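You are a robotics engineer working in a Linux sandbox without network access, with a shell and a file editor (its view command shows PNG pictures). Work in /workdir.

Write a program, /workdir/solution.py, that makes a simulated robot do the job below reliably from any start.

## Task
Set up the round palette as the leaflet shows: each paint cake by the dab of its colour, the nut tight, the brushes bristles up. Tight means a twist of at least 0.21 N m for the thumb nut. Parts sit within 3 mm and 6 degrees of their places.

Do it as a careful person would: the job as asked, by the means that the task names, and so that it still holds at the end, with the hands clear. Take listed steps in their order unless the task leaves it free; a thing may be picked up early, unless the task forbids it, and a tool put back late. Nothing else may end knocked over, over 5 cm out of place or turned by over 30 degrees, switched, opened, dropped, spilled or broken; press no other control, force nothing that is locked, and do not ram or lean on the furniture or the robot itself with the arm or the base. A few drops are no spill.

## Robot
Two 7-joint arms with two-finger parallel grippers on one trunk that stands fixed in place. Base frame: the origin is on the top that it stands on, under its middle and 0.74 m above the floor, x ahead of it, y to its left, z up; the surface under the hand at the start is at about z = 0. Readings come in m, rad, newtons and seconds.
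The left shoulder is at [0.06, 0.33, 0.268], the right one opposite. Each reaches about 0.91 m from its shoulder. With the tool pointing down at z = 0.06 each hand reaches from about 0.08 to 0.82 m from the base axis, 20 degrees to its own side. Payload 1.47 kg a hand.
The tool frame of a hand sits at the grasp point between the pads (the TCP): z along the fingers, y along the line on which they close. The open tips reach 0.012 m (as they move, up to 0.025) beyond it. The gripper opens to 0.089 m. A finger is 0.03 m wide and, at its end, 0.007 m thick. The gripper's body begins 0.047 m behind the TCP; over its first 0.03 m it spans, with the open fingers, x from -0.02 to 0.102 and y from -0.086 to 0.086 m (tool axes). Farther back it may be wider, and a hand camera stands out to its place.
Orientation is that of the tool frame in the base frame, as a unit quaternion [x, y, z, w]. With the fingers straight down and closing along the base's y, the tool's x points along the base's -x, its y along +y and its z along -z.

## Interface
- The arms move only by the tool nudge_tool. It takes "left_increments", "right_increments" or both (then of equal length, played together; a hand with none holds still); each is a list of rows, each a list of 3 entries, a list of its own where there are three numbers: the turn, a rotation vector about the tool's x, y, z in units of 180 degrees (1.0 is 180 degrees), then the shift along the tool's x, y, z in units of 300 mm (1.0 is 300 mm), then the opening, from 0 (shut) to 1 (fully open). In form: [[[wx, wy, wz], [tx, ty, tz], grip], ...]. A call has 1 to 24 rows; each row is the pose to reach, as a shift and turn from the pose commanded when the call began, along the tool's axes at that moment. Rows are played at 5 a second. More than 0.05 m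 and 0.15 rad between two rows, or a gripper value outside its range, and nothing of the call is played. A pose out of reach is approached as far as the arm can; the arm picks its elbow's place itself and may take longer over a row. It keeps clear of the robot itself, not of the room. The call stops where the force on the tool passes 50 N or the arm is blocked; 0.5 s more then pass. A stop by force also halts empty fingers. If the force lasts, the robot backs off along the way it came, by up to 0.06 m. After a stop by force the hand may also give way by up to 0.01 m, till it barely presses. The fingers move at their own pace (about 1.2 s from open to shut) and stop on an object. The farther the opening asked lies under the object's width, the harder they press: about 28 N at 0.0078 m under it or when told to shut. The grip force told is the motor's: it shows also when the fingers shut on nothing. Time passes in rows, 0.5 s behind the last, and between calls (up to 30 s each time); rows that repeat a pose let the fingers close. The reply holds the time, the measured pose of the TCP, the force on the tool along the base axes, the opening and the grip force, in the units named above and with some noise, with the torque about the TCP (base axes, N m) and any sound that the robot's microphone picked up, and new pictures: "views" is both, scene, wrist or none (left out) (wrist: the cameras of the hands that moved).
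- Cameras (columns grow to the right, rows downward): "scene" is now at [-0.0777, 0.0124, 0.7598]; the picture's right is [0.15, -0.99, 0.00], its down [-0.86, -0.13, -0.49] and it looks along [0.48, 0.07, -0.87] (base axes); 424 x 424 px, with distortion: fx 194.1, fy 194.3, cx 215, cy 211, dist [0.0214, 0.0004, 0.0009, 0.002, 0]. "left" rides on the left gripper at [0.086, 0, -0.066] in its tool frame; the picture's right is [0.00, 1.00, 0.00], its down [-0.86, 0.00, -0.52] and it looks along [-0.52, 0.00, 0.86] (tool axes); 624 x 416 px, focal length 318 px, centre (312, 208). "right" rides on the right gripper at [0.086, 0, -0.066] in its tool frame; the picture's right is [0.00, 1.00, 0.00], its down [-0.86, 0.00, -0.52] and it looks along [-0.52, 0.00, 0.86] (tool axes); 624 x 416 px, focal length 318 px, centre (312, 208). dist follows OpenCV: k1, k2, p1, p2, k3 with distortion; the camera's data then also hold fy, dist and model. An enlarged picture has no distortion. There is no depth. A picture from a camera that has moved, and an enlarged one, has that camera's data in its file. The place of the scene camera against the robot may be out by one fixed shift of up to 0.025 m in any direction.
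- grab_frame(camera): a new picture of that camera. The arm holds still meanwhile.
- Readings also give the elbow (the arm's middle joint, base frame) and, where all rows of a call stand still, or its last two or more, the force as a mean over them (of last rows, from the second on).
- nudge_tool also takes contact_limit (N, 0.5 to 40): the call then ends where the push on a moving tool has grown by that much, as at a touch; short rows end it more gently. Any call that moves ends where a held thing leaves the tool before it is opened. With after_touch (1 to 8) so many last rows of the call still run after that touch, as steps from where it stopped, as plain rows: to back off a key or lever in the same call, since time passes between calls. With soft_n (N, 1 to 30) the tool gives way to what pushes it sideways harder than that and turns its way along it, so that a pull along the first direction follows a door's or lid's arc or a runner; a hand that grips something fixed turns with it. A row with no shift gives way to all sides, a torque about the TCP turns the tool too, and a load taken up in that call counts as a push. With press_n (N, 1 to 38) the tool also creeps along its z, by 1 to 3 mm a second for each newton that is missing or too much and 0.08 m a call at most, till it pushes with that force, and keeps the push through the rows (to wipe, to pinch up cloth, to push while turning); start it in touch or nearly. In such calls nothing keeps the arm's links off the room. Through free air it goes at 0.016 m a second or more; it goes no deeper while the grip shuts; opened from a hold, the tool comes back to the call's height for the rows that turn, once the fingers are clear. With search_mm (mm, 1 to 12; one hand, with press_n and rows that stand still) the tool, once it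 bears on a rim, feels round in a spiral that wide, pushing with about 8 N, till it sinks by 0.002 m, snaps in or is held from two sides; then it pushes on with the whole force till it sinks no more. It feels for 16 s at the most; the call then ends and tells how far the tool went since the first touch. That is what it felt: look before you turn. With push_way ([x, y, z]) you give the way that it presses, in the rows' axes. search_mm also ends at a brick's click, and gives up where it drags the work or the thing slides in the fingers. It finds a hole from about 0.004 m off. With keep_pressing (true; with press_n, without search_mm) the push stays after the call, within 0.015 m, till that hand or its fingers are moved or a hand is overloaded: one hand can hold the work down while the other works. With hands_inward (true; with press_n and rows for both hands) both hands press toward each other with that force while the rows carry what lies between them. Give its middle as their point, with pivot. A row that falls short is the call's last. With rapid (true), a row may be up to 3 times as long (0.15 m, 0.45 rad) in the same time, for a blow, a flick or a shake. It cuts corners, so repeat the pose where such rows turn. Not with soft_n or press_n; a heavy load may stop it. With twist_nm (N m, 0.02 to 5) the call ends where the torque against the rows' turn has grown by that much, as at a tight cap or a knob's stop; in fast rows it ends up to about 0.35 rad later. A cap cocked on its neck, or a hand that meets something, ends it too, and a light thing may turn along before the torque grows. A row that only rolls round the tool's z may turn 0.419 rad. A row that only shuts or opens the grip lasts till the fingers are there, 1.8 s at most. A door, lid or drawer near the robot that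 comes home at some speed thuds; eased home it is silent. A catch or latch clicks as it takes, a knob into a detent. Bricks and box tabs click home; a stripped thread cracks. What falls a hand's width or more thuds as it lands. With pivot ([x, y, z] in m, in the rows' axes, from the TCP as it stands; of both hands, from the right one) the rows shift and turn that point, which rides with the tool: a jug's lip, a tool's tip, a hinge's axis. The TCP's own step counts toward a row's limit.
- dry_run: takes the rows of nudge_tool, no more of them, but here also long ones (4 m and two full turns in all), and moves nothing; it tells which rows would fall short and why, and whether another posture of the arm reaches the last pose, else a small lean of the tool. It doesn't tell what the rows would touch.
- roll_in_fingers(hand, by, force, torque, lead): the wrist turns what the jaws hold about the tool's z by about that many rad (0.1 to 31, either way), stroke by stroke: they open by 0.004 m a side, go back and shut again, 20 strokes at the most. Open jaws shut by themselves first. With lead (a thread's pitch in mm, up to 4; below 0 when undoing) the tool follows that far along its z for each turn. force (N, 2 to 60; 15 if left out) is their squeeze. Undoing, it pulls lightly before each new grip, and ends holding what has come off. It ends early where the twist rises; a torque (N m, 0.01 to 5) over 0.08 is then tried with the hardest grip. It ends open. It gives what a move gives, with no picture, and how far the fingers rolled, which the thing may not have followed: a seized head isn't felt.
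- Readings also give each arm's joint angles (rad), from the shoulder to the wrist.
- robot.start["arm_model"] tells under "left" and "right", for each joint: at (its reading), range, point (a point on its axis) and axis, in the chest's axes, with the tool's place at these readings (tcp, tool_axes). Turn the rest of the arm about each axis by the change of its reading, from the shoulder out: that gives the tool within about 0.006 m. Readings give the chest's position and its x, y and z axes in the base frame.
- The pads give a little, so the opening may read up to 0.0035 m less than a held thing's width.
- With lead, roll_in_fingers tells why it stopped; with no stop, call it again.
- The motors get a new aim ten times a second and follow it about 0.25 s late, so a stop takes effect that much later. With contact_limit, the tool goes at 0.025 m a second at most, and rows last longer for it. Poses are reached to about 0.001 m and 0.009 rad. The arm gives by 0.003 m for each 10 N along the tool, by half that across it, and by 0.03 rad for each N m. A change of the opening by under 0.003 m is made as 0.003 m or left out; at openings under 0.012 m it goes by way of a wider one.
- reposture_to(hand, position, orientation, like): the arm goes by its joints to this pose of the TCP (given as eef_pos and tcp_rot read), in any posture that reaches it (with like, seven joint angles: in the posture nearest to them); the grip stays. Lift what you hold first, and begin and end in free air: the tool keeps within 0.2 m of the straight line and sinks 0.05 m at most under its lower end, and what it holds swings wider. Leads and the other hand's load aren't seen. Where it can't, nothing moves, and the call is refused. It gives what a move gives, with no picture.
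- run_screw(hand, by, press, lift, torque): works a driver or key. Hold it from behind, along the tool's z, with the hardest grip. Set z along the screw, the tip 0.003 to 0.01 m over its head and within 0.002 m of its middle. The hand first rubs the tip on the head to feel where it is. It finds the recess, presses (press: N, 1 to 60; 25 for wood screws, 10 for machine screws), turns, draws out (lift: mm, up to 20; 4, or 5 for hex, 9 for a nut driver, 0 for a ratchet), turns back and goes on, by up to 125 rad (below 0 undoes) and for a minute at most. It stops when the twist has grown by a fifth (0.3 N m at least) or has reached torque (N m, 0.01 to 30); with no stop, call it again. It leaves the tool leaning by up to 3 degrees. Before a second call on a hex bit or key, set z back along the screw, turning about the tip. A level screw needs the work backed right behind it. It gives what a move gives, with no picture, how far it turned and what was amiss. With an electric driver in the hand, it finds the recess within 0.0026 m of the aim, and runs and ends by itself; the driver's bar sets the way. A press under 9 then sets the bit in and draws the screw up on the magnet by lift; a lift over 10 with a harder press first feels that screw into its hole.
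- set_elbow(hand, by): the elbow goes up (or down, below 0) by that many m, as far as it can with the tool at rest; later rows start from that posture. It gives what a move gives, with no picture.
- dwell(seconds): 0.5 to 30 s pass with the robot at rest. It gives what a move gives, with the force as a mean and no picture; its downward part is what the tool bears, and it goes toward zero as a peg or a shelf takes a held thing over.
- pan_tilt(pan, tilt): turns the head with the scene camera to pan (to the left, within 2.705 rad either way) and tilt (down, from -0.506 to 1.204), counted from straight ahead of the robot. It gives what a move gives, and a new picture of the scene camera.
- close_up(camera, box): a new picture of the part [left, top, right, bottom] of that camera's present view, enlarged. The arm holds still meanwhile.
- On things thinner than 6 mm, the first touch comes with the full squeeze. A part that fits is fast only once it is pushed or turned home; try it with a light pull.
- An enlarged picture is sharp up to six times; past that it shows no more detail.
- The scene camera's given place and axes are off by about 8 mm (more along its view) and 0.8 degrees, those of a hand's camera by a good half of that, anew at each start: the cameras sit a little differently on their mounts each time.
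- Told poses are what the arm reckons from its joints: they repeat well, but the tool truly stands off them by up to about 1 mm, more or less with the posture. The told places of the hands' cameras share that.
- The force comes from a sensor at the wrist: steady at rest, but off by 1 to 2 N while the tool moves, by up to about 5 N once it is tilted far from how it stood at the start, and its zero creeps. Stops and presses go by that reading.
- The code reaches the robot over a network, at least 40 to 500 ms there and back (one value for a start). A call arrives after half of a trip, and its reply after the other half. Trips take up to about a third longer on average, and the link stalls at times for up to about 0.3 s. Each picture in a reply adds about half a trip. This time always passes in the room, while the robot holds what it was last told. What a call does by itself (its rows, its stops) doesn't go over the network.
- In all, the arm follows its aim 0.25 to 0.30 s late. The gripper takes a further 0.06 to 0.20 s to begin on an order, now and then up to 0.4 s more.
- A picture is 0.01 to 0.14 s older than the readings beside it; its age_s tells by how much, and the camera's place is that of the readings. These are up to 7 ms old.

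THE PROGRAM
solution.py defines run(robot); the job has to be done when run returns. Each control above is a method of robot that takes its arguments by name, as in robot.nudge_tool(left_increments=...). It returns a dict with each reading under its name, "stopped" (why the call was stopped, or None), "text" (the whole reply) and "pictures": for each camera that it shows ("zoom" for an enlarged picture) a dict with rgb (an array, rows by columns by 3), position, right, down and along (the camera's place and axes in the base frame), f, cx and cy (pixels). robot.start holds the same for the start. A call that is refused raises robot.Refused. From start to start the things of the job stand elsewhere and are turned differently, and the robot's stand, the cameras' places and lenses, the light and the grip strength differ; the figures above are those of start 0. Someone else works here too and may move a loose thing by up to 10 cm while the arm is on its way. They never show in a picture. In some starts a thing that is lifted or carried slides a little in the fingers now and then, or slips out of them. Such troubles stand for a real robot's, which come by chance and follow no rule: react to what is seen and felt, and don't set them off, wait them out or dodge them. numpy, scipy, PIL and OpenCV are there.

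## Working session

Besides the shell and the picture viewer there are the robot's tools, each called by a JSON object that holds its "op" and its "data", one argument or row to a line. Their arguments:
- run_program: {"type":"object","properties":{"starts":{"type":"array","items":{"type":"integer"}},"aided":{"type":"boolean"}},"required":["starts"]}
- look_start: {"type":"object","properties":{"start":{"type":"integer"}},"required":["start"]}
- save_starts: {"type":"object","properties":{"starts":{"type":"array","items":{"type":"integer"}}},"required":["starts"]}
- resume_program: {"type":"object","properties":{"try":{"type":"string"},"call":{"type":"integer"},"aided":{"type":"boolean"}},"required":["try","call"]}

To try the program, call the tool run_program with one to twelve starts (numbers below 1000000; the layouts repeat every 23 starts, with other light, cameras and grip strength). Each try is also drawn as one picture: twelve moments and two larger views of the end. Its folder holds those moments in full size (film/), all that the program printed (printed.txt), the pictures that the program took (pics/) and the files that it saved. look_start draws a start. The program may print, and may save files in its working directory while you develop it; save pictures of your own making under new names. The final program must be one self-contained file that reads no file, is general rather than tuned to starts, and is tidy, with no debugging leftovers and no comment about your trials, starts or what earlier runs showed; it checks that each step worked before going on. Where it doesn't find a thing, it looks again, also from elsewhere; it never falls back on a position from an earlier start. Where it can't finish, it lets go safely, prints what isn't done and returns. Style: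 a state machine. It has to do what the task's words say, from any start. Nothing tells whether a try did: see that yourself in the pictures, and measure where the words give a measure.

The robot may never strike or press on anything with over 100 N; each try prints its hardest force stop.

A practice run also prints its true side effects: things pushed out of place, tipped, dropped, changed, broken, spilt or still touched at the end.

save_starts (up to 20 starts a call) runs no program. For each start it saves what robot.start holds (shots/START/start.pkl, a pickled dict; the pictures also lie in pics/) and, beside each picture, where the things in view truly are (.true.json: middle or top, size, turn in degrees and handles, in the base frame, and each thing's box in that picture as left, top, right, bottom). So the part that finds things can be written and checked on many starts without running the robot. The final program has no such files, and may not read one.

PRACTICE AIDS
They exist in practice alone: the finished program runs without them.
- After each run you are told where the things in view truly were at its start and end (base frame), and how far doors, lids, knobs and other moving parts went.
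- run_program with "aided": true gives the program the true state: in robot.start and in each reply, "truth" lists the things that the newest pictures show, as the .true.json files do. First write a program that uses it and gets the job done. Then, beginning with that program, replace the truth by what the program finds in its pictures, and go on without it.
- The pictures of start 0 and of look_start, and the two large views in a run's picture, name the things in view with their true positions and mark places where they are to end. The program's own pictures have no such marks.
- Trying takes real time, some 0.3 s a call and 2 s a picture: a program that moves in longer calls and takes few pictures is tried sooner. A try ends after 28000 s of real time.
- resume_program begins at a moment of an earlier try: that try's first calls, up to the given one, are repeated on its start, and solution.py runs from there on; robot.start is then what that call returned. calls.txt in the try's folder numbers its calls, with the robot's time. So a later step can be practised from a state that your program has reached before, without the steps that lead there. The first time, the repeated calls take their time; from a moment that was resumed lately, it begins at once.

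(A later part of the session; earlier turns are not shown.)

{"op": "run_program", "data": {
  "starts": [2000,2001,2002,2003,2004,2005,2006,2007,2008,2009,2010,2011],
  "aided": false
}}

```text
start 2000: the program ran to its end; ended at 1011 s after 485 calls; force stops 0; side effects: none; picture: runs/037_start2000/film.png
truly, at the start (base frame, m): palette dish middle [0.381, -0.211, 0.05], turned -88.0 degrees; yellow paint cake middle [0.424, -0.017, 0.01], turned -79.0 degrees; orange paint cake middle [0.136, -0.103, 0.01], turned -114.0 degrees; pink paint cake middle [0.322, -0.519, 0.01], turned -103.0 degrees; purple paint cake middle [0.403, -0.495, 0.01], turned -15.0 degrees; blue paint cake middle [0.343, -0.42, 0.01], turned -176.0 degrees; teal paint cake middle [0.38, 0.067, 0.01], turned -83.0 degrees; green paint cake middle [0.266, -0.455, 0.01], turned -169.0 degrees; beige paint cake middle [0.206, 0.056, 0.01], turned -146.0 degrees; brown paint cake middle [0.283, 0.052, 0.01], turned -93.0 degrees; grey paint cake middle [0.479, -0.414, 0.01], turned -107.0 degrees; black paint cake middle [0.21, -0.021, 0.01], turned -102.0 degrees; brush plate middle [0.504, -0.012, 0.007], turned 170.0 degrees; brush plate middle [0.469, 0.134, 0.007], turned 18.0 degrees; class brush middle [0.282, 0.172, 0.018], turned -88.0 degrees; class brush middle [0.284, 0.127, 0.018], turned -88.0 degrees
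truly, at the end (base frame, m): palette dish middle [0.38, -0.211, 0.05], turned -88.0 degrees; yellow paint cake middle [0.475, -0.209, 0.022], turned -139.0 degrees; orange paint cake middle [0.464, -0.256, 0.022], turned 168.0 degrees; red paint cake middle [0.431, -0.292, 0.022], turned 165.0 degrees; pink paint cake middle [0.384, -0.307, 0.022], turned -41.0 degrees; purple paint cake middle [0.336, -0.295, 0.022], turned -30.0 degrees; blue paint cake middle [0.3, -0.262, 0.022], turned -55.0 degrees; teal paint cake middle [0.285, -0.215, 0.022], turned 18.0 degrees; green paint cake middle [0.296, -0.167, 0.022], turned -107.0 degrees; beige paint cake middle [0.33, -0.13, 0.022], turned 59.0 degrees; brown paint cake middle [0.377, -0.116, 0.022], turned -151.0 degrees; grey paint cake middle [0.425, -0.128, 0.022], turned -141.0 degrees; black paint cake middle [0.461, -0.161, 0.022], turned -2.0 degrees; brush plate middle [0.38, -0.211, 0.019], turned -178.0 degrees; brush plate middle [0.38, -0.211, 0.083], turned 2.0 degrees; spacer sleeve middle [0.38, -0.212, 0.051], turned -96.0 degrees
the palette is set up

start 2001: the program ran to its end; ended at 1066 s after 501 calls; force stops 0; side effects: none; picture: runs/037_start2001/film.png
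truly, at the start (base frame, m): palette dish middle [0.388, 0.033, 0.05], turned -98.0 degrees; yellow paint cake middle [0.39, 0.241, 0.01], turned 20.0 degrees; orange paint cake middle [0.125, 0.108, 0.01], turned -143.0 degrees; red paint cake middle [0.234, -0.248, 0.01], turned 59.0 degrees; pink paint cake middle [0.324, -0.257, 0.01], turned -90.0 degrees; purple paint cake middle [0.489, -0.209, 0.01], turned -101.0 degrees; blue paint cake middle [0.288, -0.182, 0.01], turned -101.0 degrees; teal paint cake middle [0.375, 0.304, 0.01], turned 174.0 degrees; green paint cake middle [0.189, -0.081, 0.01], turned -164.0 degrees; beige paint cake middle [0.201, 0.273, 0.01], turned -155.0 degrees; brown paint cake middle [0.283, 0.315, 0.01], turned -99.0 degrees; grey paint cake middle [0.36, -0.165, 0.01], turned -113.0 degrees; black paint cake middle [0.196, 0.174, 0.01], turned -94.0 degrees; brush plate middle [0.571, 0.357, 0.007], turned -165.0 degrees; brush plate middle [0.489, 0.334, 0.007], turned -82.0 degrees; spacer sleeve middle [0.418, -0.185, 0.025], turned 86.0 degrees
truly, at the end (base frame, m): palette dish middle [0.387, 0.033, 0.05], turned -98.0 degrees; yellow paint cake middle [0.482, 0.02, 0.022], turned 152.0 degrees; orange paint cake middle [0.463, -0.025, 0.022], turned -89.0 degrees; red paint cake middle [0.423, -0.055, 0.022], turned -10.0 degrees; pink paint cake middle [0.374, -0.062, 0.022], turned -77.0 degrees; purple paint cake middle [0.329, -0.042, 0.022], turned -11.0 degrees; blue paint cake middle [0.299, -0.003, 0.022], turned -149.0 degrees; teal paint cake middle [0.293, 0.046, 0.022], turned -114.0 degrees; green paint cake middle [0.312, 0.091, 0.022], turned -27.0 degrees; beige paint cake middle [0.351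, 0.121, 0.022], turned -124.0 degrees; brown paint cake middle [0.4, 0.127, 0.022], turned -126.0 degrees; grey paint cake middle [0.445, 0.108, 0.022], turned -174.0 degrees; black paint cake middle [0.475, 0.069, 0.022], turned 154.0 degrees; brush plate middle [0.388, 0.033, 0.083], turned -8.0 degrees; brush plate middle [0.387, 0.033, 0.019], turned -98.0 degrees; spacer sleeve middle [0.387, 0.034, 0.051], turned 79.0 degrees
the palette is set up

start 2002: the program ran to its end; ended at 1141 s after 494 calls; force stops 0; side effects: none; picture: runs/037_start2002/film.png
truly, at the start (base frame, m): palette dish middle [0.32, 0.084, 0.05], turned -82.0 degrees; yellow paint cake middle [0.396, 0.284, 0.01], turned -80.0 degrees; orange paint cake middle [0.11, 0.161, 0.01], turned -78.0 degrees; red paint cake middle [0.227, -0.205, 0.01], turned -59.0 degrees; pink paint cake middle [0.296, -0.209, 0.01], turned -108.0 degrees; purple paint cake middle [0.362, -0.218, 0.01], turned -45.0 degrees; blue paint cake middle [0.317, -0.139, 0.01], turned -65.0 degrees; teal paint cake middle [0.363, 0.363, 0.01], turned -104.0 degrees; green paint cake middle [0.083, -0.154, 0.01], turned 169.0 degrees; beige paint cake middle [0.164, 0.362, 0.01], turned 57.0 degrees; brown paint cake middle [0.177, 0.288, 0.01], turned 70.0 degrees; grey paint cake middle [0.395, -0.133, 0.01], turned -57.0 degrees; black paint cake middle [0.307, 0.299, 0.01], turned -94.0 degrees; brush plate middle [0.519, 0.087, 0.007], turned 91.0 degrees; brush plate middle [0.485, 0.336, 0.007], turned -22.0 degrees; spacer sleeve middle [0.233, -0.144, 0.025], turned 143.0 degrees
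truly, at the end (base frame, m): palette dish middle [0.32, 0.084, 0.05], turned -82.0 degrees; yellow paint cake middle [0.414, 0.098, 0.022], turned 93.0 degrees; orange paint cake middle [0.408, 0.049, 0.022], turned -92.0 degrees; red paint cake middle [0.379, 0.01, 0.022], turned -119.0 degrees; pink paint cake middle [0.334, -0.01, 0.022], turned -159.0 degrees; purple paint cake middle [0.285, -0.005, 0.022], turned 14.0 degrees; blue paint cake middle [0.246, 0.025, 0.022], turned -20.0 degrees; teal paint cake middle [0.225, 0.07, 0.022], turned -87.0 degrees; green paint cake middle [0.232, 0.119, 0.022], turned 155.0 degrees; beige paint cake middle [0.261, 0.159, 0.022], turned 65.0 degrees; brown paint cake middle [0.306, 0.178, 0.022], turned 97.0 degrees; grey paint cake middle [0.355, 0.172, 0.022], turned -25.0 degrees; black paint cake middle [0.395, 0.143, 0.022], turned -65.0 degrees; brush plate middle [0.319, 0.084, 0.019], turned -172.0 degrees; brush plate middle [0.32, 0.084, 0.083], turned -82.0 degrees; spacer sleeve middle [0.32, 0.084, 0.051], turned 171.0 degrees
the palette is set up

start 2003: the program ran to its end; ended at 1004 s after 509 calls; force stops 0; side effects: none; picture: runs/037_start2003/film.png
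truly, at the start (base frame, m): palette dish middle [0.35, 0.08, 0.05], turned -90.0 degrees; yellow paint cake middle [0.379, 0.273, 0.01], turned -160.0 degrees; orange paint cake middle [0.138, 0.101, 0.01], turned 179.0 degrees; red paint cake middle [0.083, -0.14, 0.01], turned -20.0 degrees; pink paint cake middle [0.32, -0.206, 0.01], turned 149.0 degrees; purple paint cake middle [0.468, -0.115, 0.01], turned 98.0 degrees; blue paint cake middle [0.252, -0.108, 0.01], turned 164.0 degrees; teal paint cake middle [0.459, 0.357, 0.01], turned -109.0 degrees; green paint cake middle [0.171, -0.124, 0.01], turned 85.0 degrees; beige paint cake middle [0.198, 0.259, 0.01], turned -154.0 degrees; brown paint cake middle [0.35, 0.36, 0.01], turned -142.0 degrees; grey paint cake middle [0.317, -0.132, 0.01], turned -64.0 degrees; black paint cake middle [0.278, 0.285, 0.01], turned 167.0 degrees; brush plate middle [0.453, 0.273, 0.007], turned 16.0 degrees; brush plate middle [0.611, 0.432, 0.007], turned 152.0 degrees; spacer sleeve middle [0.097, 0.013, 0.025], turned -177.0 degrees
truly, at the end (base frame, m): palette dish middle [0.35, 0.08, 0.05], turned -90.0 degrees; yellow paint cake middle [0.445, 0.08, 0.022], turned -21.0 degrees; orange paint cake middle [0.432, 0.032, 0.022], turned 177.0 degrees; red paint cake middle [0.398, -0.003, 0.022], turned -80.0 degrees; pink paint cake middle [0.35, -0.015, 0.022], turned -50.0 degrees; purple paint cake middle [0.303, -0.003, 0.022], turned 133.0 degrees; blue paint cake middle [0.267, 0.032, 0.022], turned -59.0 degrees; teal paint cake middle [0.255, 0.08, 0.022], turned -171.0 degrees; green paint cake middle [0.267, 0.128, 0.022], turned 118.0 degrees; beige paint cake middle [0.303, 0.162, 0.022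], turned -37.0 degrees; brown paint cake middle [0.35, 0.175, 0.022], turned 98.0 degrees; grey paint cake middle [0.397, 0.162, 0.022], turned 77.0 degrees; black paint cake middle [0.432, 0.128, 0.022], turned 128.0 degrees; brush plate middle [0.35, 0.08, 0.019], turned 0.0 degrees; brush plate middle [0.35, 0.08, 0.083], turned 180.0 degrees; spacer sleeve middle [0.35, 0.08, 0.051], turned 162.0 degrees
grasp: the grey paint cake is not where it was
the palette is set up

start 2004: the program ran to its end; ended at 1101 s after 541 calls; force stops 0; side effects: none; picture: runs/037_start2004/film.png
truly, at the start (base frame, m): palette dish middle [0.344, 0.176, 0.05], turned -89.0 degrees; yellow paint cake middle [0.453, 0.354, 0.01], turned -73.0 degrees; orange paint cake middle [0.162, 0.358, 0.01], turned -113.0 degrees; red paint cake middle [0.135, -0.155, 0.01], turned 81.0 degrees; pink paint cake middle [0.145, 0.024, 0.01], turned -45.0 degrees; purple paint cake middle [0.375, -0.087, 0.01], turned -107.0 degrees; blue paint cake middle [0.309, -0.006, 0.01], turned -78.0 degrees; teal paint cake middle [0.382, 0.353, 0.01], turned 180.0 degrees; green paint cake middle [0.191, -0.068, 0.01], turned 19.0 degrees; beige paint cake middle [0.092, 0.424, 0.01], turned -137.0 degrees; brown paint cake middle [0.268, 0.434, 0.01], turned -86.0 degrees; grey paint cake middle [0.369, -0.001, 0.01], turned -101.0 degrees; black paint cake middle [0.262, 0.372, 0.01], turned -116.0 degrees; brush plate middle [0.358, 0.428, 0.007], turned -135.0 degrees; brush plate middle [0.496, 0.506, 0.007], turned 139.0 degrees; spacer sleeve middle [0.457, -0.076, 0.025], turned -62.0 degrees
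truly, at the end (base frame, m): palette dish middle [0.344, 0.176, 0.05], turned -89.0 degrees; yellow paint cake middle [0.44, 0.178, 0.022], turned -92.0 degrees; orange paint cake middle [0.427, 0.13, 0.022], turned -112.0 degrees; red paint cake middle [0.393, 0.094, 0.022], turned -144.0 degrees; pink paint cake middle [0.346, 0.08, 0.022], turned 55.0 degrees; purple paint cake middle [0.298, 0.092, 0.022], turned -66.0 degrees; blue paint cake middle [0.263, 0.126, 0.022], turned 163.0 degrees; teal paint cake middle [0.249, 0.173, 0.022], turned 141.0 degrees; green paint cake middle [0.26, 0.222, 0.022], turned 160.0 degrees; beige paint cake middle [0.294, 0.257, 0.022], turned 164.0 degrees; brown paint cake middle [0.342, 0.271, 0.022], turned -124.0 degrees; grey paint cake middle [0.39, 0.259, 0.022], turned -99.0 degrees; black paint cake middle [0.426, 0.225, 0.022], turned 165.0 degrees; brush plate middle [0.344, 0.176, 0.019], turned -179.0 degrees; brush plate middle [0.345, 0.175, 0.083], turned 91.0 degrees; spacer sleeve middle [0.345, 0.175, 0.051], turned 144.0 degrees
grasp: the right hand was stopped: stopped in row 5 (right hand): the held thing left the tool; the commanded pose is now the measured one
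grasp: the left hand was stopped: stopped in row 6 (left hand): the held thing left the tool; the commanded pose is now the measured one
the palette is set up

start 2005: the program ran to its end; ended at 973 s after 511 calls; force stops 0; side effects: none; picture: runs/037_start2005/film.png
truly, at the start (base frame, m): palette dish middle [0.3, -0.27, 0.05], turned -90.0 degrees; yellow paint cake middle [0.321, -0.075, 0.01], turned -81.0 degrees; orange paint cake middle [0.166, -0.09, 0.01], turned 108.0 degrees; red paint cake middle [0.113, -0.454, 0.01], turned 145.0 degrees; pink paint cake middle [0.327, -0.472, 0.01], turned -95.0 degrees; purple paint cake middle [0.258, -0.525, 0.01], turned 180.0 degrees; blue paint cake middle [0.262, -0.459, 0.01], turned -93.0 degrees; teal paint cake middle [0.341, 0.008, 0.01], turned -117.0 degrees; green paint cake middle [0.18, -0.475, 0.01], turned -95.0 degrees; beige paint cake middle [0.025, -0.092, 0.01], turned -18.0 degrees; brown paint cake middle [0.183, -0.011, 0.01], turned -118.0 degrees; grey paint cake middle [0.398, -0.46, 0.01], turned 30.0 degrees; black paint cake middle [0.251, -0.07, 0.01], turned -98.0 degrees; brush plate middle [0.419, -0.08, 0.007], turned -165.0 degrees; brush plate middle [0.561, 0.071, 0.007], turned 16.0 degrees; spacer sleeve middle [0.469, -0.151, 0.025], turned 160.0 degrees
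truly, at the end (base frame, m): palette dish middle [0.3, -0.27, 0.05], turned -90.0 degrees; yellow paint cake middle [0.395, -0.27, 0.022], turned 156.0 degrees; orange paint cake middle [0.382, -0.318, 0.022], turned 128.0 degrees; red paint cake middle [0.348, -0.352, 0.022], turned -156.0 degrees; pink paint cake middle [0.299, -0.365, 0.022], turned -35.0 degrees; purple paint cake middle [0.252, -0.352, 0.022], turned 138.0 degrees; blue paint cake middle [0.218, -0.317, 0.022], turned -49.0 degrees; teal paint cake middle [0.204, -0.27, 0.022], turned -37.0 degrees; green paint cake middle [0.217, -0.222, 0.022], turned -78.0 degrees; beige paint cake middle [0.252, -0.187, 0.022], turned 61.0 degrees; brown paint cake middle [0.3, -0.174, 0.022], turned -38.0 degrees; grey paint cake middle [0.347, -0.187, 0.022], turned -172.0 degrees; black paint cake middle [0.382, -0.222, 0.022], turned 162.0 degrees; brush plate middle [0.3, -0.269, 0.019], turned 180.0 degrees; brush plate middle [0.299, -0.269, 0.083], turned 180.0 degrees; spacer sleeve middle [0.299, -0.27, 0.051], turned 139.0 degrees
the palette is set up

start 2006: the program ran to its end; ended at 1067 s after 496 calls; force stops 0; side effects: none; picture: runs/037_start2006/film.png
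truly, at the start (base frame, m): palette dish middle [0.389, 0.166, 0.05], turned -88.0 degrees; yellow paint cake middle [0.391, 0.364, 0.01], turned -79.0 degrees; red paint cake middle [0.257, -0.029, 0.01], turned -76.0 degrees; pink paint cake middle [0.289, -0.128, 0.01], turned -128.0 degrees; purple paint cake middle [0.382, -0.069, 0.01], turned -105.0 degrees; blue paint cake middle [0.314, -0.012, 0.01], turned -90.0 degrees; teal paint cake middle [0.379, 0.427, 0.01], turned -98.0 degrees; green paint cake middle [0.119, 0.024, 0.01], turned -82.0 degrees; brown paint cake middle [0.31, 0.433, 0.01], turned -98.0 degrees; grey paint cake middle [0.403, -0.01, 0.01], turned -89.0 degrees; black paint cake middle [0.329, 0.353, 0.01], turned -95.0 degrees; brush plate middle [0.49, 0.356, 0.007], turned 96.0 degrees; brush plate middle [0.487, 0.457, 0.007], turned -59.0 degrees; spacer sleeve middle [0.164, -0.05, 0.025], turned 146.0 degrees; class brush middle [0.345, 0.585, 0.018], turned -84.0 degrees; class brush middle [0.35, 0.541, 0.018], turned -84.0 degrees
truly, at the end (base frame, m): palette dish middle [0.387, 0.167, 0.05], turned -88.0 degrees; orange paint cake middle [0.471, 0.122, 0.022], turned 88.0 degrees; red paint cake middle [0.437, 0.087, 0.022], turned -100.0 degrees; pink paint cake middle [0.39, 0.072, 0.022], turned -66.0 degrees; purple paint cake middle [0.343, 0.083, 0.022], turned 56.0 degrees; blue paint cake middle [0.307, 0.116, 0.022], turned 8.0 degrees; teal paint cake middle [0.293, 0.164, 0.022], turned -115.0 degrees; green paint cake middle [0.303, 0.212, 0.022], turned 40.0 degrees; beige paint cake middle [0.337, 0.248, 0.022], turned 135.0 degrees; brown paint cake middle [0.385, 0.262, 0.022], turned -116.0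 degrees; grey paint cake middle [0.432, 0.251, 0.022], turned -168.0 degrees; black paint cake middle [0.468, 0.218, 0.022], turned -16.0 degrees; brush plate middle [0.388, 0.167, 0.083], turned 92.0 degrees; brush plate middle [0.388, 0.167, 0.019], turned -88.0 degrees; spacer sleeve middle [0.388, 0.167, 0.051], turned -71.0 degrees; class brush middle [0.37, 0.148, 0.093], turned -18.0 degrees
insert: the thumb nut stopped 1.7 mm over its seat
the palette is set up

start 2007: the program ran to its end; ended at 1090 s after 504 calls; force stops 0; side effects: none; picture: runs/037_start2007/film.png
truly, at the start (base frame, m): palette dish middle [0.35, 0.08, 0.05], turned -90.0 degrees; yellow paint cake middle [0.404, 0.286, 0.01], turned -92.0 degrees; orange paint cake middle [0.25, 0.261, 0.01], turned -132.0 degrees; red paint cake middle [0.149, -0.167, 0.01], turned 20.0 degrees; pink paint cake middle [0.231, -0.209, 0.01], turned -77.0 degrees; purple paint cake middle [0.358, -0.186, 0.01], turned -97.0 degrees; blue paint cake middle [0.363, -0.094, 0.01], turned -90.0 degrees; teal paint cake middle [0.396, 0.352, 0.01], turned -28.0 degrees; green paint cake middle [0.194, -0.1, 0.01], turned 170.0 degrees; beige paint cake middle [0.082, 0.216, 0.01], turned -106.0 degrees; brown paint cake middle [0.311, 0.376, 0.01], turned 46.0 degrees; grey paint cake middle [0.455, -0.12, 0.01], turned 84.0 degrees; black paint cake middle [0.316, 0.281, 0.01], turned -87.0 degrees; brush plate middle [0.495, 0.295, 0.007], turned 33.0 degrees; brush plate middle [0.562, 0.395, 0.007], turned 30.0 degrees; spacer sleeve middle [0.517, -0.119, 0.025], turned 96.0 degrees
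truly, at the end (base frame, m): palette dish middle [0.35, 0.08, 0.05], turned -90.0 degrees; yellow paint cake middle [0.446, 0.08, 0.022], turned 149.0 degrees; orange paint cake middle [0.433, 0.032, 0.022], turned -53.0 degrees; red paint cake middle [0.398, -0.003, 0.022], turned -2.0 degrees; pink paint cake middle [0.351, -0.015, 0.022], turned -97.0 degrees; purple paint cake middle [0.303, -0.002, 0.022], turned -140.0 degrees; blue paint cake middle [0.268, 0.032, 0.022], turned 51.0 degrees; teal paint cake middle [0.256, 0.08, 0.022], turned 93.0 degrees; green paint cake middle [0.268, 0.128, 0.022], turned 68.0 degrees; beige paint cake middle [0.303, 0.162, 0.022], turned -7.0 degrees; brown paint cake middle [0.351, 0.175, 0.022], turned -94.0 degrees; grey paint cake middle [0.398, 0.162, 0.022], turned 63.0 degrees; black paint cake middle [0.433, 0.128, 0.022], turned 33.0 degrees; brush plate middle [0.35, 0.08, 0.083], turned 0.0 degrees; brush plate middle [0.351, 0.08, 0.019], turned 180.0 degrees; spacer sleeve middle [0.351, 0.08, 0.051], turned -178.0 degrees
the palette is set up

start 2008: the program ran to its end; ended at 1053 s after 507 calls; force stops 0; side effects: none; picture: runs/037_start2008/film.png
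truly, at the start (base frame, m): palette dish middle [0.343, 0.067, 0.05], turned -91.0 degrees; yellow paint cake middle [0.364, 0.281, 0.01], turned -83.0 degrees; orange paint cake middle [0.152, 0.204, 0.01], turned 140.0 degrees; red paint cake middle [0.218, -0.192, 0.01], turned -80.0 degrees; pink paint cake middle [0.442, -0.215, 0.01], turned -89.0 degrees; purple paint cake middle [0.362, -0.21, 0.01], turned 174.0 degrees; blue paint cake middle [0.239, -0.113, 0.01], turned -68.0 degrees; teal paint cake middle [0.439, 0.319, 0.01], turned -80.0 degrees; green paint cake middle [0.113, -0.018, 0.01], turned 84.0 degrees; beige paint cake middle [0.205, 0.405, 0.01], turned 158.0 degrees; brown paint cake middle [0.224, 0.246, 0.01], turned 75.0 degrees; grey paint cake middle [0.421, -0.122, 0.01], turned -78.0 degrees; black paint cake middle [0.282, 0.342, 0.01], turned -113.0 degrees; brush plate middle [0.57, 0.346, 0.007], turned -99.0 degrees; brush plate middle [0.52, 0.477, 0.007], turned -4.0 degrees; spacer sleeve middle [0.514, -0.018, 0.025], turned 100.0 degrees
truly, at the end (base frame, m): palette dish middle [0.343, 0.068, 0.05], turned -91.0 degrees; yellow paint cake middle [0.438, 0.065, 0.022], turned -83.0 degrees; orange paint cake middle [0.424, 0.019, 0.022], turned -120.0 degrees; red paint cake middle [0.389, -0.016, 0.022], turned -85.0 degrees; pink paint cake middle [0.341, -0.028, 0.022], turned 130.0 degrees; purple paint cake middle [0.294, -0.013, 0.022], turned 14.0 degrees; blue paint cake middle [0.259, 0.021, 0.022], turned -169.0 degrees; teal paint cake middle [0.248, 0.069, 0.022], turned -128.0 degrees; green paint cake middle [0.261, 0.116, 0.022], turned 42.0 degrees; beige paint cake middle [0.296, 0.151,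 0.022], turned -155.0 degrees; brown paint cake middle [0.344, 0.163, 0.022], turned 154.0 degrees; grey paint cake middle [0.392, 0.149, 0.022], turned -38.0 degrees; black paint cake middle [0.426, 0.114, 0.022], turned -174.0 degrees; brush plate middle [0.343, 0.067, 0.083], turned 89.0 degrees; brush plate middle [0.343, 0.068, 0.019], turned 179.0 degrees; spacer sleeve middle [0.342, 0.067, 0.051], turned -48.0 degrees
the palette is set up

start 2009: the program ran to its end; ended at 1066 s after 539 calls; force stops 0; side effects: none; picture: runs/037_start2009/film.png
truly, at the start (base frame, m): palette dish middle [0.386, 0.079, 0.05], turned -90.0 degrees; yellow paint cake middle [0.368, 0.287, 0.01], turned -89.0 degrees; orange paint cake middle [0.09, 0.089, 0.01], turned 103.0 degrees; red paint cake middle [0.161, -0.189, 0.01], turned 52.0 degrees; pink paint cake middle [0.258, -0.201, 0.01], turned 73.0 degrees; purple paint cake middle [0.45, -0.144, 0.01], turned -65.0 degrees; blue paint cake middle [0.264, -0.127, 0.01], turned -88.0 degrees; teal paint cake middle [0.393, 0.365, 0.01], turned -88.0 degrees; green paint cake middle [0.196, -0.089, 0.01], turned -35.0 degrees; beige paint cake middle [0.195, 0.28, 0.01], turned 167.0 degrees; brown paint cake middle [0.247, 0.357, 0.01], turned -29.0 degrees; grey paint cake middle [0.365, -0.133, 0.01], turned -75.0 degrees; black paint cake middle [0.3, 0.272, 0.01], turned -93.0 degrees; brush plate middle [0.458, 0.284, 0.007], turned -71.0 degrees; brush plate middle [0.615, 0.343, 0.007], turned -4.0 degrees; spacer sleeve middle [0.481, -0.23, 0.025], turned -56.0 degrees
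truly, at the end (base frame, m): palette dish middle [0.386, 0.079, 0.05], turned -90.0 degrees; yellow paint cake middle [0.481, 0.078, 0.022], turned 51.0 degrees; orange paint cake middle [0.468, 0.03, 0.022], turned 138.0 degrees; red paint cake middle [0.433, -0.004, 0.022], turned 12.0 degrees; pink paint cake middle [0.386, -0.016, 0.022], turned -27.0 degrees; purple paint cake middle [0.338, -0.003, 0.022], turned 51.0 degrees; blue paint cake middle [0.303, 0.032, 0.022], turned -8.0 degrees; teal paint cake middle [0.291, 0.079, 0.022], turned -47.0 degrees; green paint cake middle [0.304, 0.127, 0.022], turned -175.0 degrees; beige paint cake middle [0.339, 0.161, 0.022], turned 146.0 degrees; brown paint cake middle [0.386, 0.174, 0.022], turned -49.0 degrees; grey paint cake middle [0.433, 0.16, 0.022], turned -158.0 degrees; black paint cake middle [0.468, 0.126, 0.022], turned 69.0 degrees; brush plate middle [0.386, 0.078, 0.083], turned -91.0 degrees; brush plate middle [0.386, 0.078, 0.019], turned 180.0 degrees; spacer sleeve middle [0.386, 0.079, 0.051], turned -76.0 degrees
grasp: the left hand was stopped: stopped in row 5 (left hand): the held thing left the tool; the commanded pose is now the measured one
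insert: the brush stopped 76.8 mm over its seat
the palette is set up

start 2010: the program ran to its end; ended at 964 s after 518 calls; force stops 0; side effects: none; picture: runs/037_start2010/film.png
truly, at the start (base frame, m): palette dish middle [0.35, 0.18, 0.05], turned -90.0 degrees; yellow paint cake middle [0.381, 0.383, 0.01], turned -80.0 degrees; red paint cake middle [0.165, -0.065, 0.01], turned 29.0 degrees; pink paint cake middle [0.287, -0.075, 0.01], turned -100.0 degrees; purple paint cake middle [0.431, -0.092, 0.01], turned -151.0 degrees; blue paint cake middle [0.305, -0.008, 0.01], turned -89.0 degrees; teal paint cake middle [0.387, 0.45, 0.01], turned -82.0 degrees; green paint cake middle [0.211, 0.001, 0.01], turned -106.0 degrees; brown paint cake middle [0.244, 0.44, 0.01], turned 89.0 degrees; grey paint cake middle [0.417, -0.001, 0.01], turned -101.0 degrees; black paint cake middle [0.246, 0.38, 0.01], turned -96.0 degrees; brush plate middle [0.463, 0.369, 0.007], turned -169.0 degrees; brush plate middle [0.56, 0.441, 0.007], turned -4.0 degrees; spacer sleeve middle [0.104, 0.121, 0.025], turned -47.0 degrees; class brush middle [0.432, 0.562, 0.018], turned -106.0 degrees; class brush middle [0.419, 0.519, 0.018], turned -106.0 degrees
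truly, at the end (base frame, m): palette dish middle [0.349, 0.18, 0.05], turned -90.0 degrees; yellow paint cake middle [0.444, 0.181, 0.022], turned -100.0 degrees; orange paint cake middle [0.432, 0.133, 0.022], turned -113.0 degrees; red paint cake middle [0.397, 0.098, 0.022], turned 114.0 degrees; pink paint cake middle [0.349, 0.085, 0.022], turned -16.0 degrees; purple paint cake middle [0.302, 0.098, 0.022], turned -171.0 degrees; blue paint cake middle [0.267, 0.132, 0.022], turned 143.0 degrees; teal paint cake middle [0.254, 0.181, 0.022], turned -122.0 degrees; green paint cake middle [0.267, 0.228, 0.022], turned -63.0 degrees; beige paint cake middle [0.301, 0.263, 0.022], turned -168.0 degrees; brown paint cake middle [0.349, 0.276, 0.022], turned -51.0 degrees; grey paint cake middle [0.397, 0.263, 0.022], turned 97.0 degrees; black paint cake middle [0.431, 0.228, 0.022], turned -177.0 degrees; brush plate middle [0.349, 0.181, 0.019], turned 180.0 degrees; brush plate middle [0.349, 0.18, 0.083], turned 180.0 degrees; spacer sleeve middle [0.349, 0.181, 0.051], turned -3.0 degrees
grasp: the left hand was stopped: stopped in row 5 (left hand): the held thing left the tool; the commanded pose is now the measured one
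the palette is set up

start 2011: the program ran to its end; ended at 1072 s after 526 calls; force stops 0; side effects: none; picture: runs/037_start2011/film.png
truly, at the start (base frame, m): palette dish middle [0.224, -0.009, 0.05], turned -90.0 degrees; yellow paint cake middle [0.402, 0.092, 0.01], turned -92.0 degrees; orange paint cake middle [0.153, 0.166, 0.01], turned -99.0 degrees; red paint cake middle [-0.011, -0.23, 0.01], turned 175.0 degrees; pink paint cake middle [0.234, -0.288, 0.01], turned 103.0 degrees; purple paint cake middle [0.311, -0.299, 0.01], turned -65.0 degrees; blue paint cake middle [0.228, -0.212, 0.01], turned -91.0 degrees; teal paint cake middle [0.403, 0.169, 0.01], turned 28.0 degrees; green paint cake middle [0.028, -0.167, 0.01], turned -54.0 degrees; beige paint cake middle [0.153, 0.247, 0.01], turned -99.0 degrees; brown paint cake middle [0.305, 0.235, 0.01], turned -103.0 degrees; grey paint cake middle [0.333, -0.196, 0.01], turned 36.0 degrees; black paint cake middle [0.245, 0.171, 0.01], turned -85.0 degrees; brush plate middle [0.442, 0.25, 0.007], turned -90.0 degrees; brush plate middle [-0.023, 0.209, 0.007], turned 90.0 degrees; spacer sleeve middle [0.431, -0.267, 0.025], turned 111.0 degrees
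truly, at the end (base frame, m): palette dish middle [0.223, -0.01, 0.05], turned -90.0 degrees; yellow paint cake middle [0.319, -0.01, 0.022], turned 87.0 degrees; orange paint cake middle [0.305, -0.057, 0.022], turned -105.0 degrees; red paint cake middle [0.271, -0.092, 0.022], turned 95.0 degrees; pink paint cake middle [0.224, -0.105, 0.022], turned 143.0 degrees; purple paint cake middle [0.176, -0.093, 0.022], turned -45.0 degrees; blue paint cake middle [0.141, -0.058, 0.022], turned -150.0 degrees; teal paint cake middle [0.128, -0.01, 0.022], turned -131.0 degrees; green paint cake middle [0.14, 0.038, 0.022], turned -179.0 degrees; beige paint cake middle [0.176, 0.073, 0.022], turned -39.0 degrees; brown paint cake middle [0.223, 0.086, 0.022], turned 156.0 degrees; grey paint cake middle [0.27, 0.072, 0.022], turned 57.0 degrees; black paint cake middle [0.306, 0.038, 0.022], turned 55.0 degrees; brush plate middle [0.223, -0.01, 0.019], turned 180.0 degrees; brush plate middle [0.223, -0.01, 0.083], turned -90.0 degrees; spacer sleeve middle [0.224, -0.009, 0.051], turned 13.0 degrees
the palette is set up
```

```bash
cd /workdir && cat dev/ends.py && python3 dev/ends.py 037 && ls runs/037_start2000 runs/037_start2000/film
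```

```text
# montage of the last picture of each run:  ends.py RUNPREFIX
import sys; sys.path[:0]=['/workdir/dev']
from lg import *
ims=[]
for d in sorted(glob.glob(f'/workdir/runs/{sys.argv[1]}_*'),key=lambda d:int(d.split('start')[1])):
    fs=sorted(glob.glob(d+'/pics/*.png'),key=lambda f:int(f.split('/')[-1].split('_')[0]))
    im=cv2.imread(fs[-int(sys.argv[2]) if len(sys.argv)>2 else -1])[:360,112:512,::-1].copy()
    cv2.putText(im,d.split('start')[1],(5,25),0,.8,(255,255,0),2); ims.append(im)
save(ims,4)
runs/037_start2000:
calls.txt
film
film.png
pics
printed.txt
solution.py

runs/037_start2000/film:
00_0s.png
01_38s.png
02_65s.png
03_123s.png
04_173s.png
05_217s.png
06_302s.png
07_378s.png
08_520s.png
09_783s.png
10_873s.png
11_1011s.png
```

View /workdir/pics/m.png

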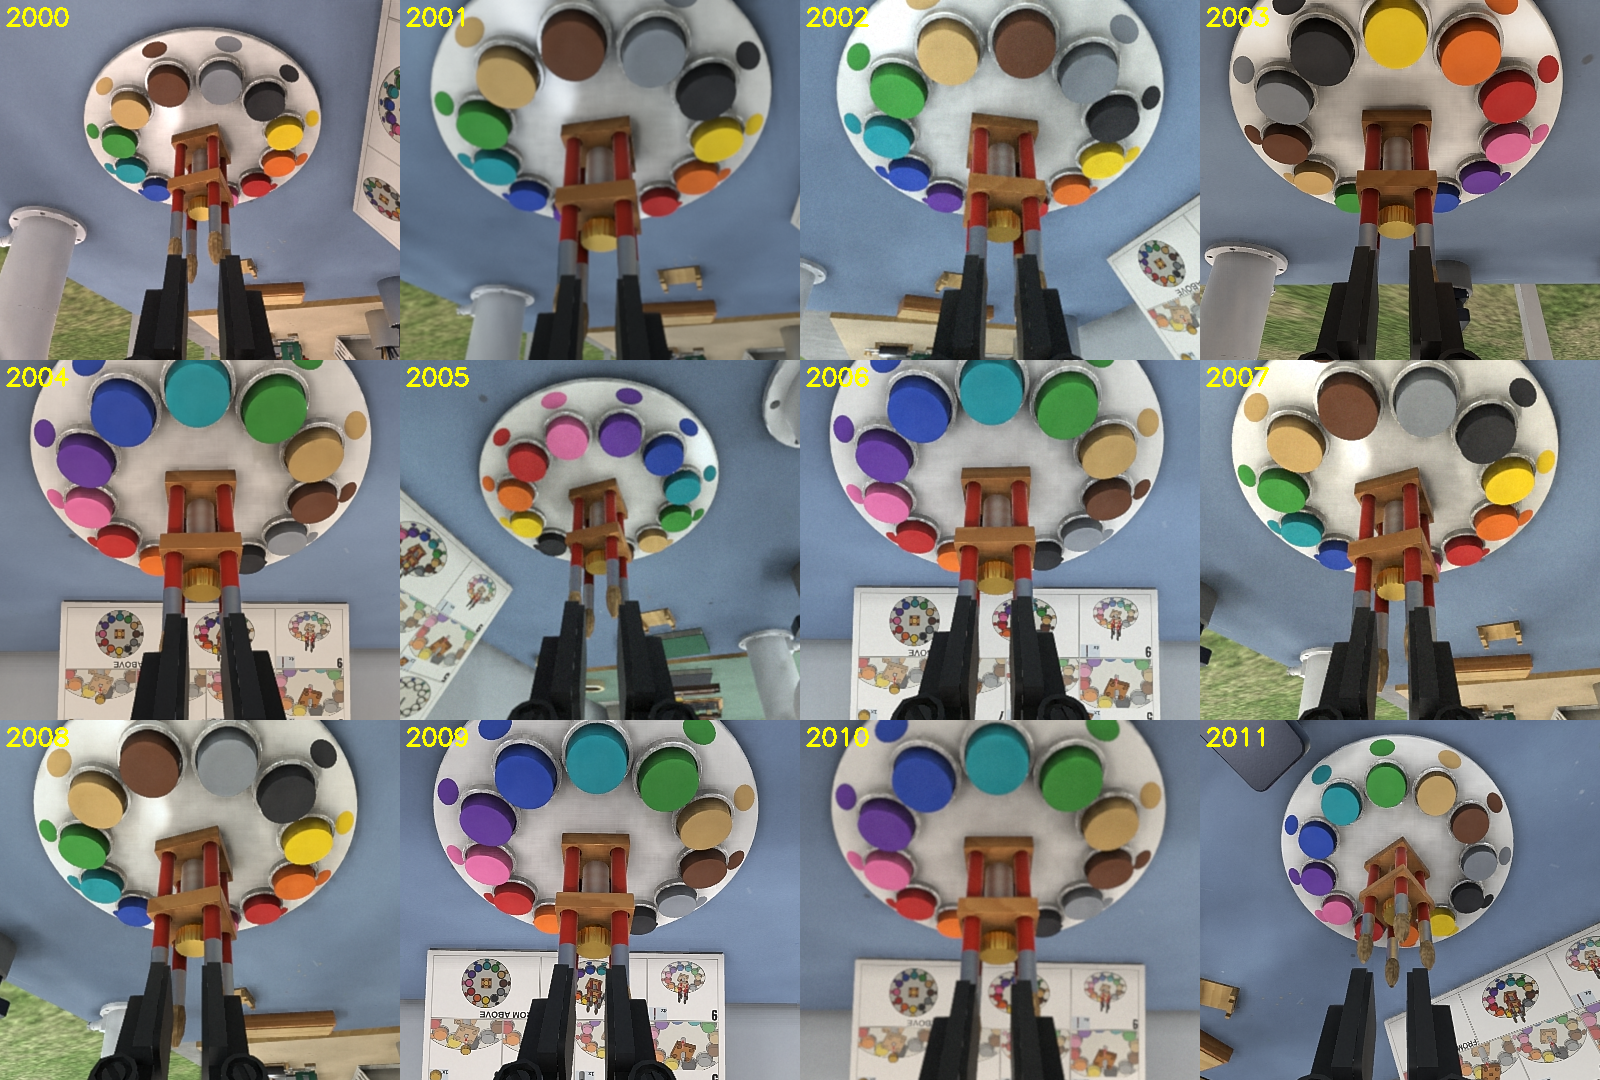

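View /workdir/runs/037_start2009/film.png

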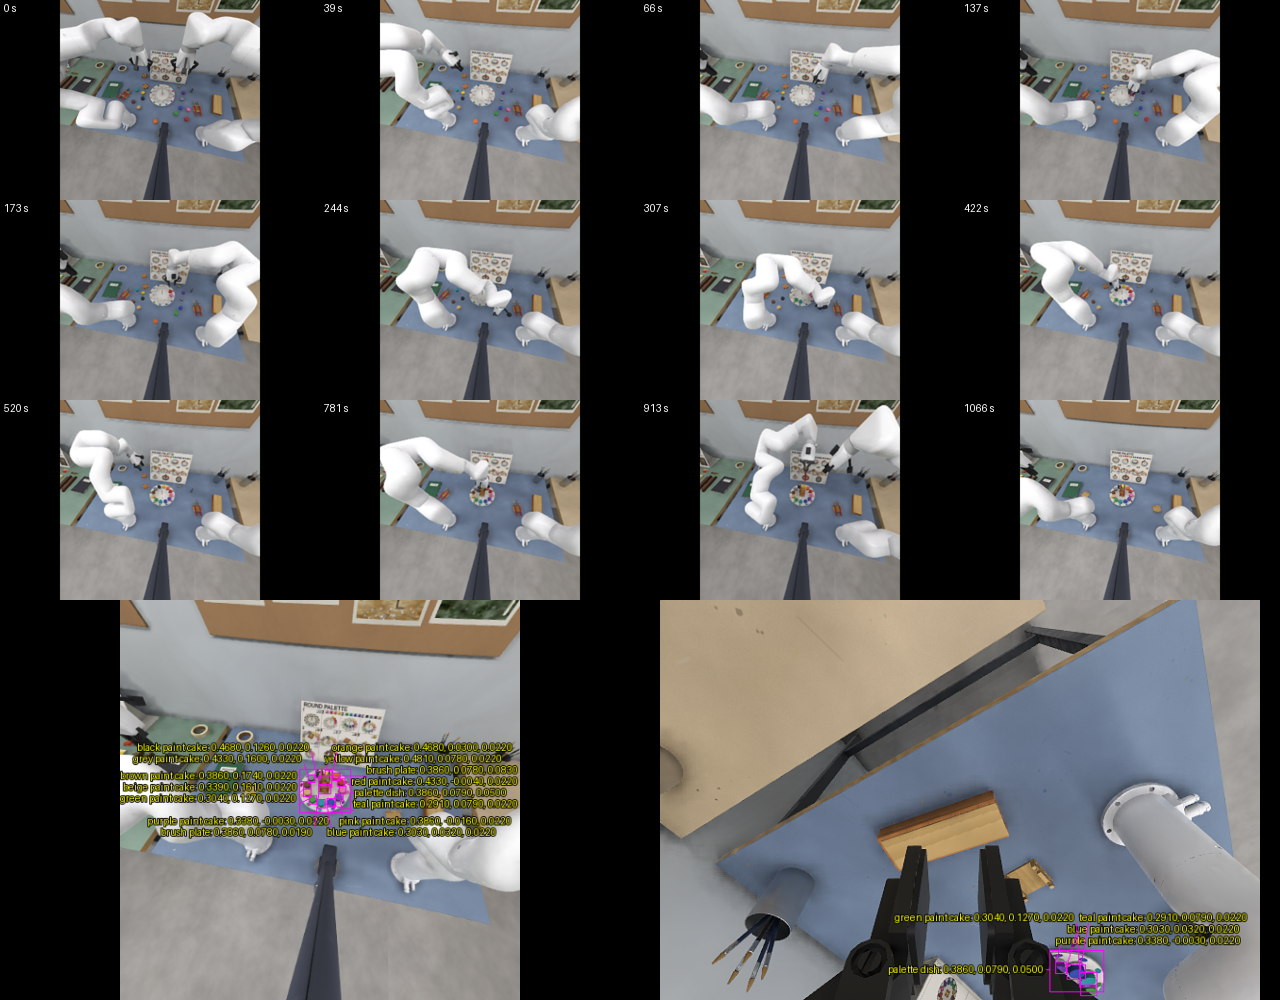

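```bash
cd /workdir && head -c 1500 runs/037_start2009/calls.txt; echo; echo ....; grep -n -i "twist\|roll_in" runs/037_start2009/calls.txt | cut -c1-260 | tail -20; echo; cat runs/037_start2009/printed.txt | cut -c1-300
```

```text
1 1.9 s nudge_tool
2 4.8 s reposture_to
3 6.3 s reposture_to
4 6.5 s grab_frame
5 8.4 s reposture_to
6 8.6 s grab_frame
7 10.6 s reposture_to
8 10.7 s grab_frame
9 12.6 s reposture_to
10 12.8 s grab_frame
11 14.4 s reposture_to
12 14.6 s grab_frame
13 17.0 s reposture_to
14 17.2 s grab_frame
15 19.4 s nudge_tool
16 21.1 s reposture_to
17 23.9 s reposture_to
18 24.1 s grab_frame
19 26.4 s reposture_to
20 26.6 s grab_frame
21 29.4 s reposture_to
22 29.5 s grab_frame
23 31.4 s reposture_to
24 31.6 s grab_frame
25 33.3 s reposture_to
26 33.5 s grab_frame
27 35.7 s reposture_to
28 35.9 s grab_frame
29 38.7 s reposture_to
30 38.9 s grab_frame
31 41.4 s reposture_to
32 43.1 s reposture_to
33 43.2 s grab_frame
34 45.9 s reposture_to
35 48.1 s reposture_to
36 48.2 s grab_frame
37 50.5 s reposture_to
38 53.5 s reposture_to
39 53.7 s grab_frame
40 56.6 s reposture_to
41 58.1 s reposture_to
42 58.2 s grab_frame
43 60.6 s reposture_to
44 63.9 s reposture_to
45 64.0 s grab_frame
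46 65.9 s reposture_to
47 67.5 s reposture_to
48 67.7 s grab_frame
49 70.6 s reposture_to
50 74.0 s reposture_to
51 74.2 s grab_frame
52 77.1 s reposture_to
53 78.9 s reposture_to
54 79.1 s grab_frame
55 82.1 s reposture_to
56 83.6 s reposture_to
57 83.7 s grab_frame
58 110.8 s nudge_tool
59 112.3 s reposture_to
60 113.9 s reposture_to
61 114.1 s grab_frame
62 115.8 s nudge_tool
63 115.9 s grab_frame
64 119.2 s nudge_tool
65 120.7 s nudge_tool
66 122.6 s nudge_tool
67 124.7 s reposture_to
68 126.7 s reposture_to
69
....
399:399 717.3 s roll_in_fingers
401:401 780.6 s roll_in_fingers
403:403 817.6 s roll_in_fingers

grasp: the left hand was stopped: stopped in row 5 (left hand): the held thing left the tool; the commanded pose is now the measured one
insert: the brush stopped 76.8 mm over its seat
the palette is set up
```

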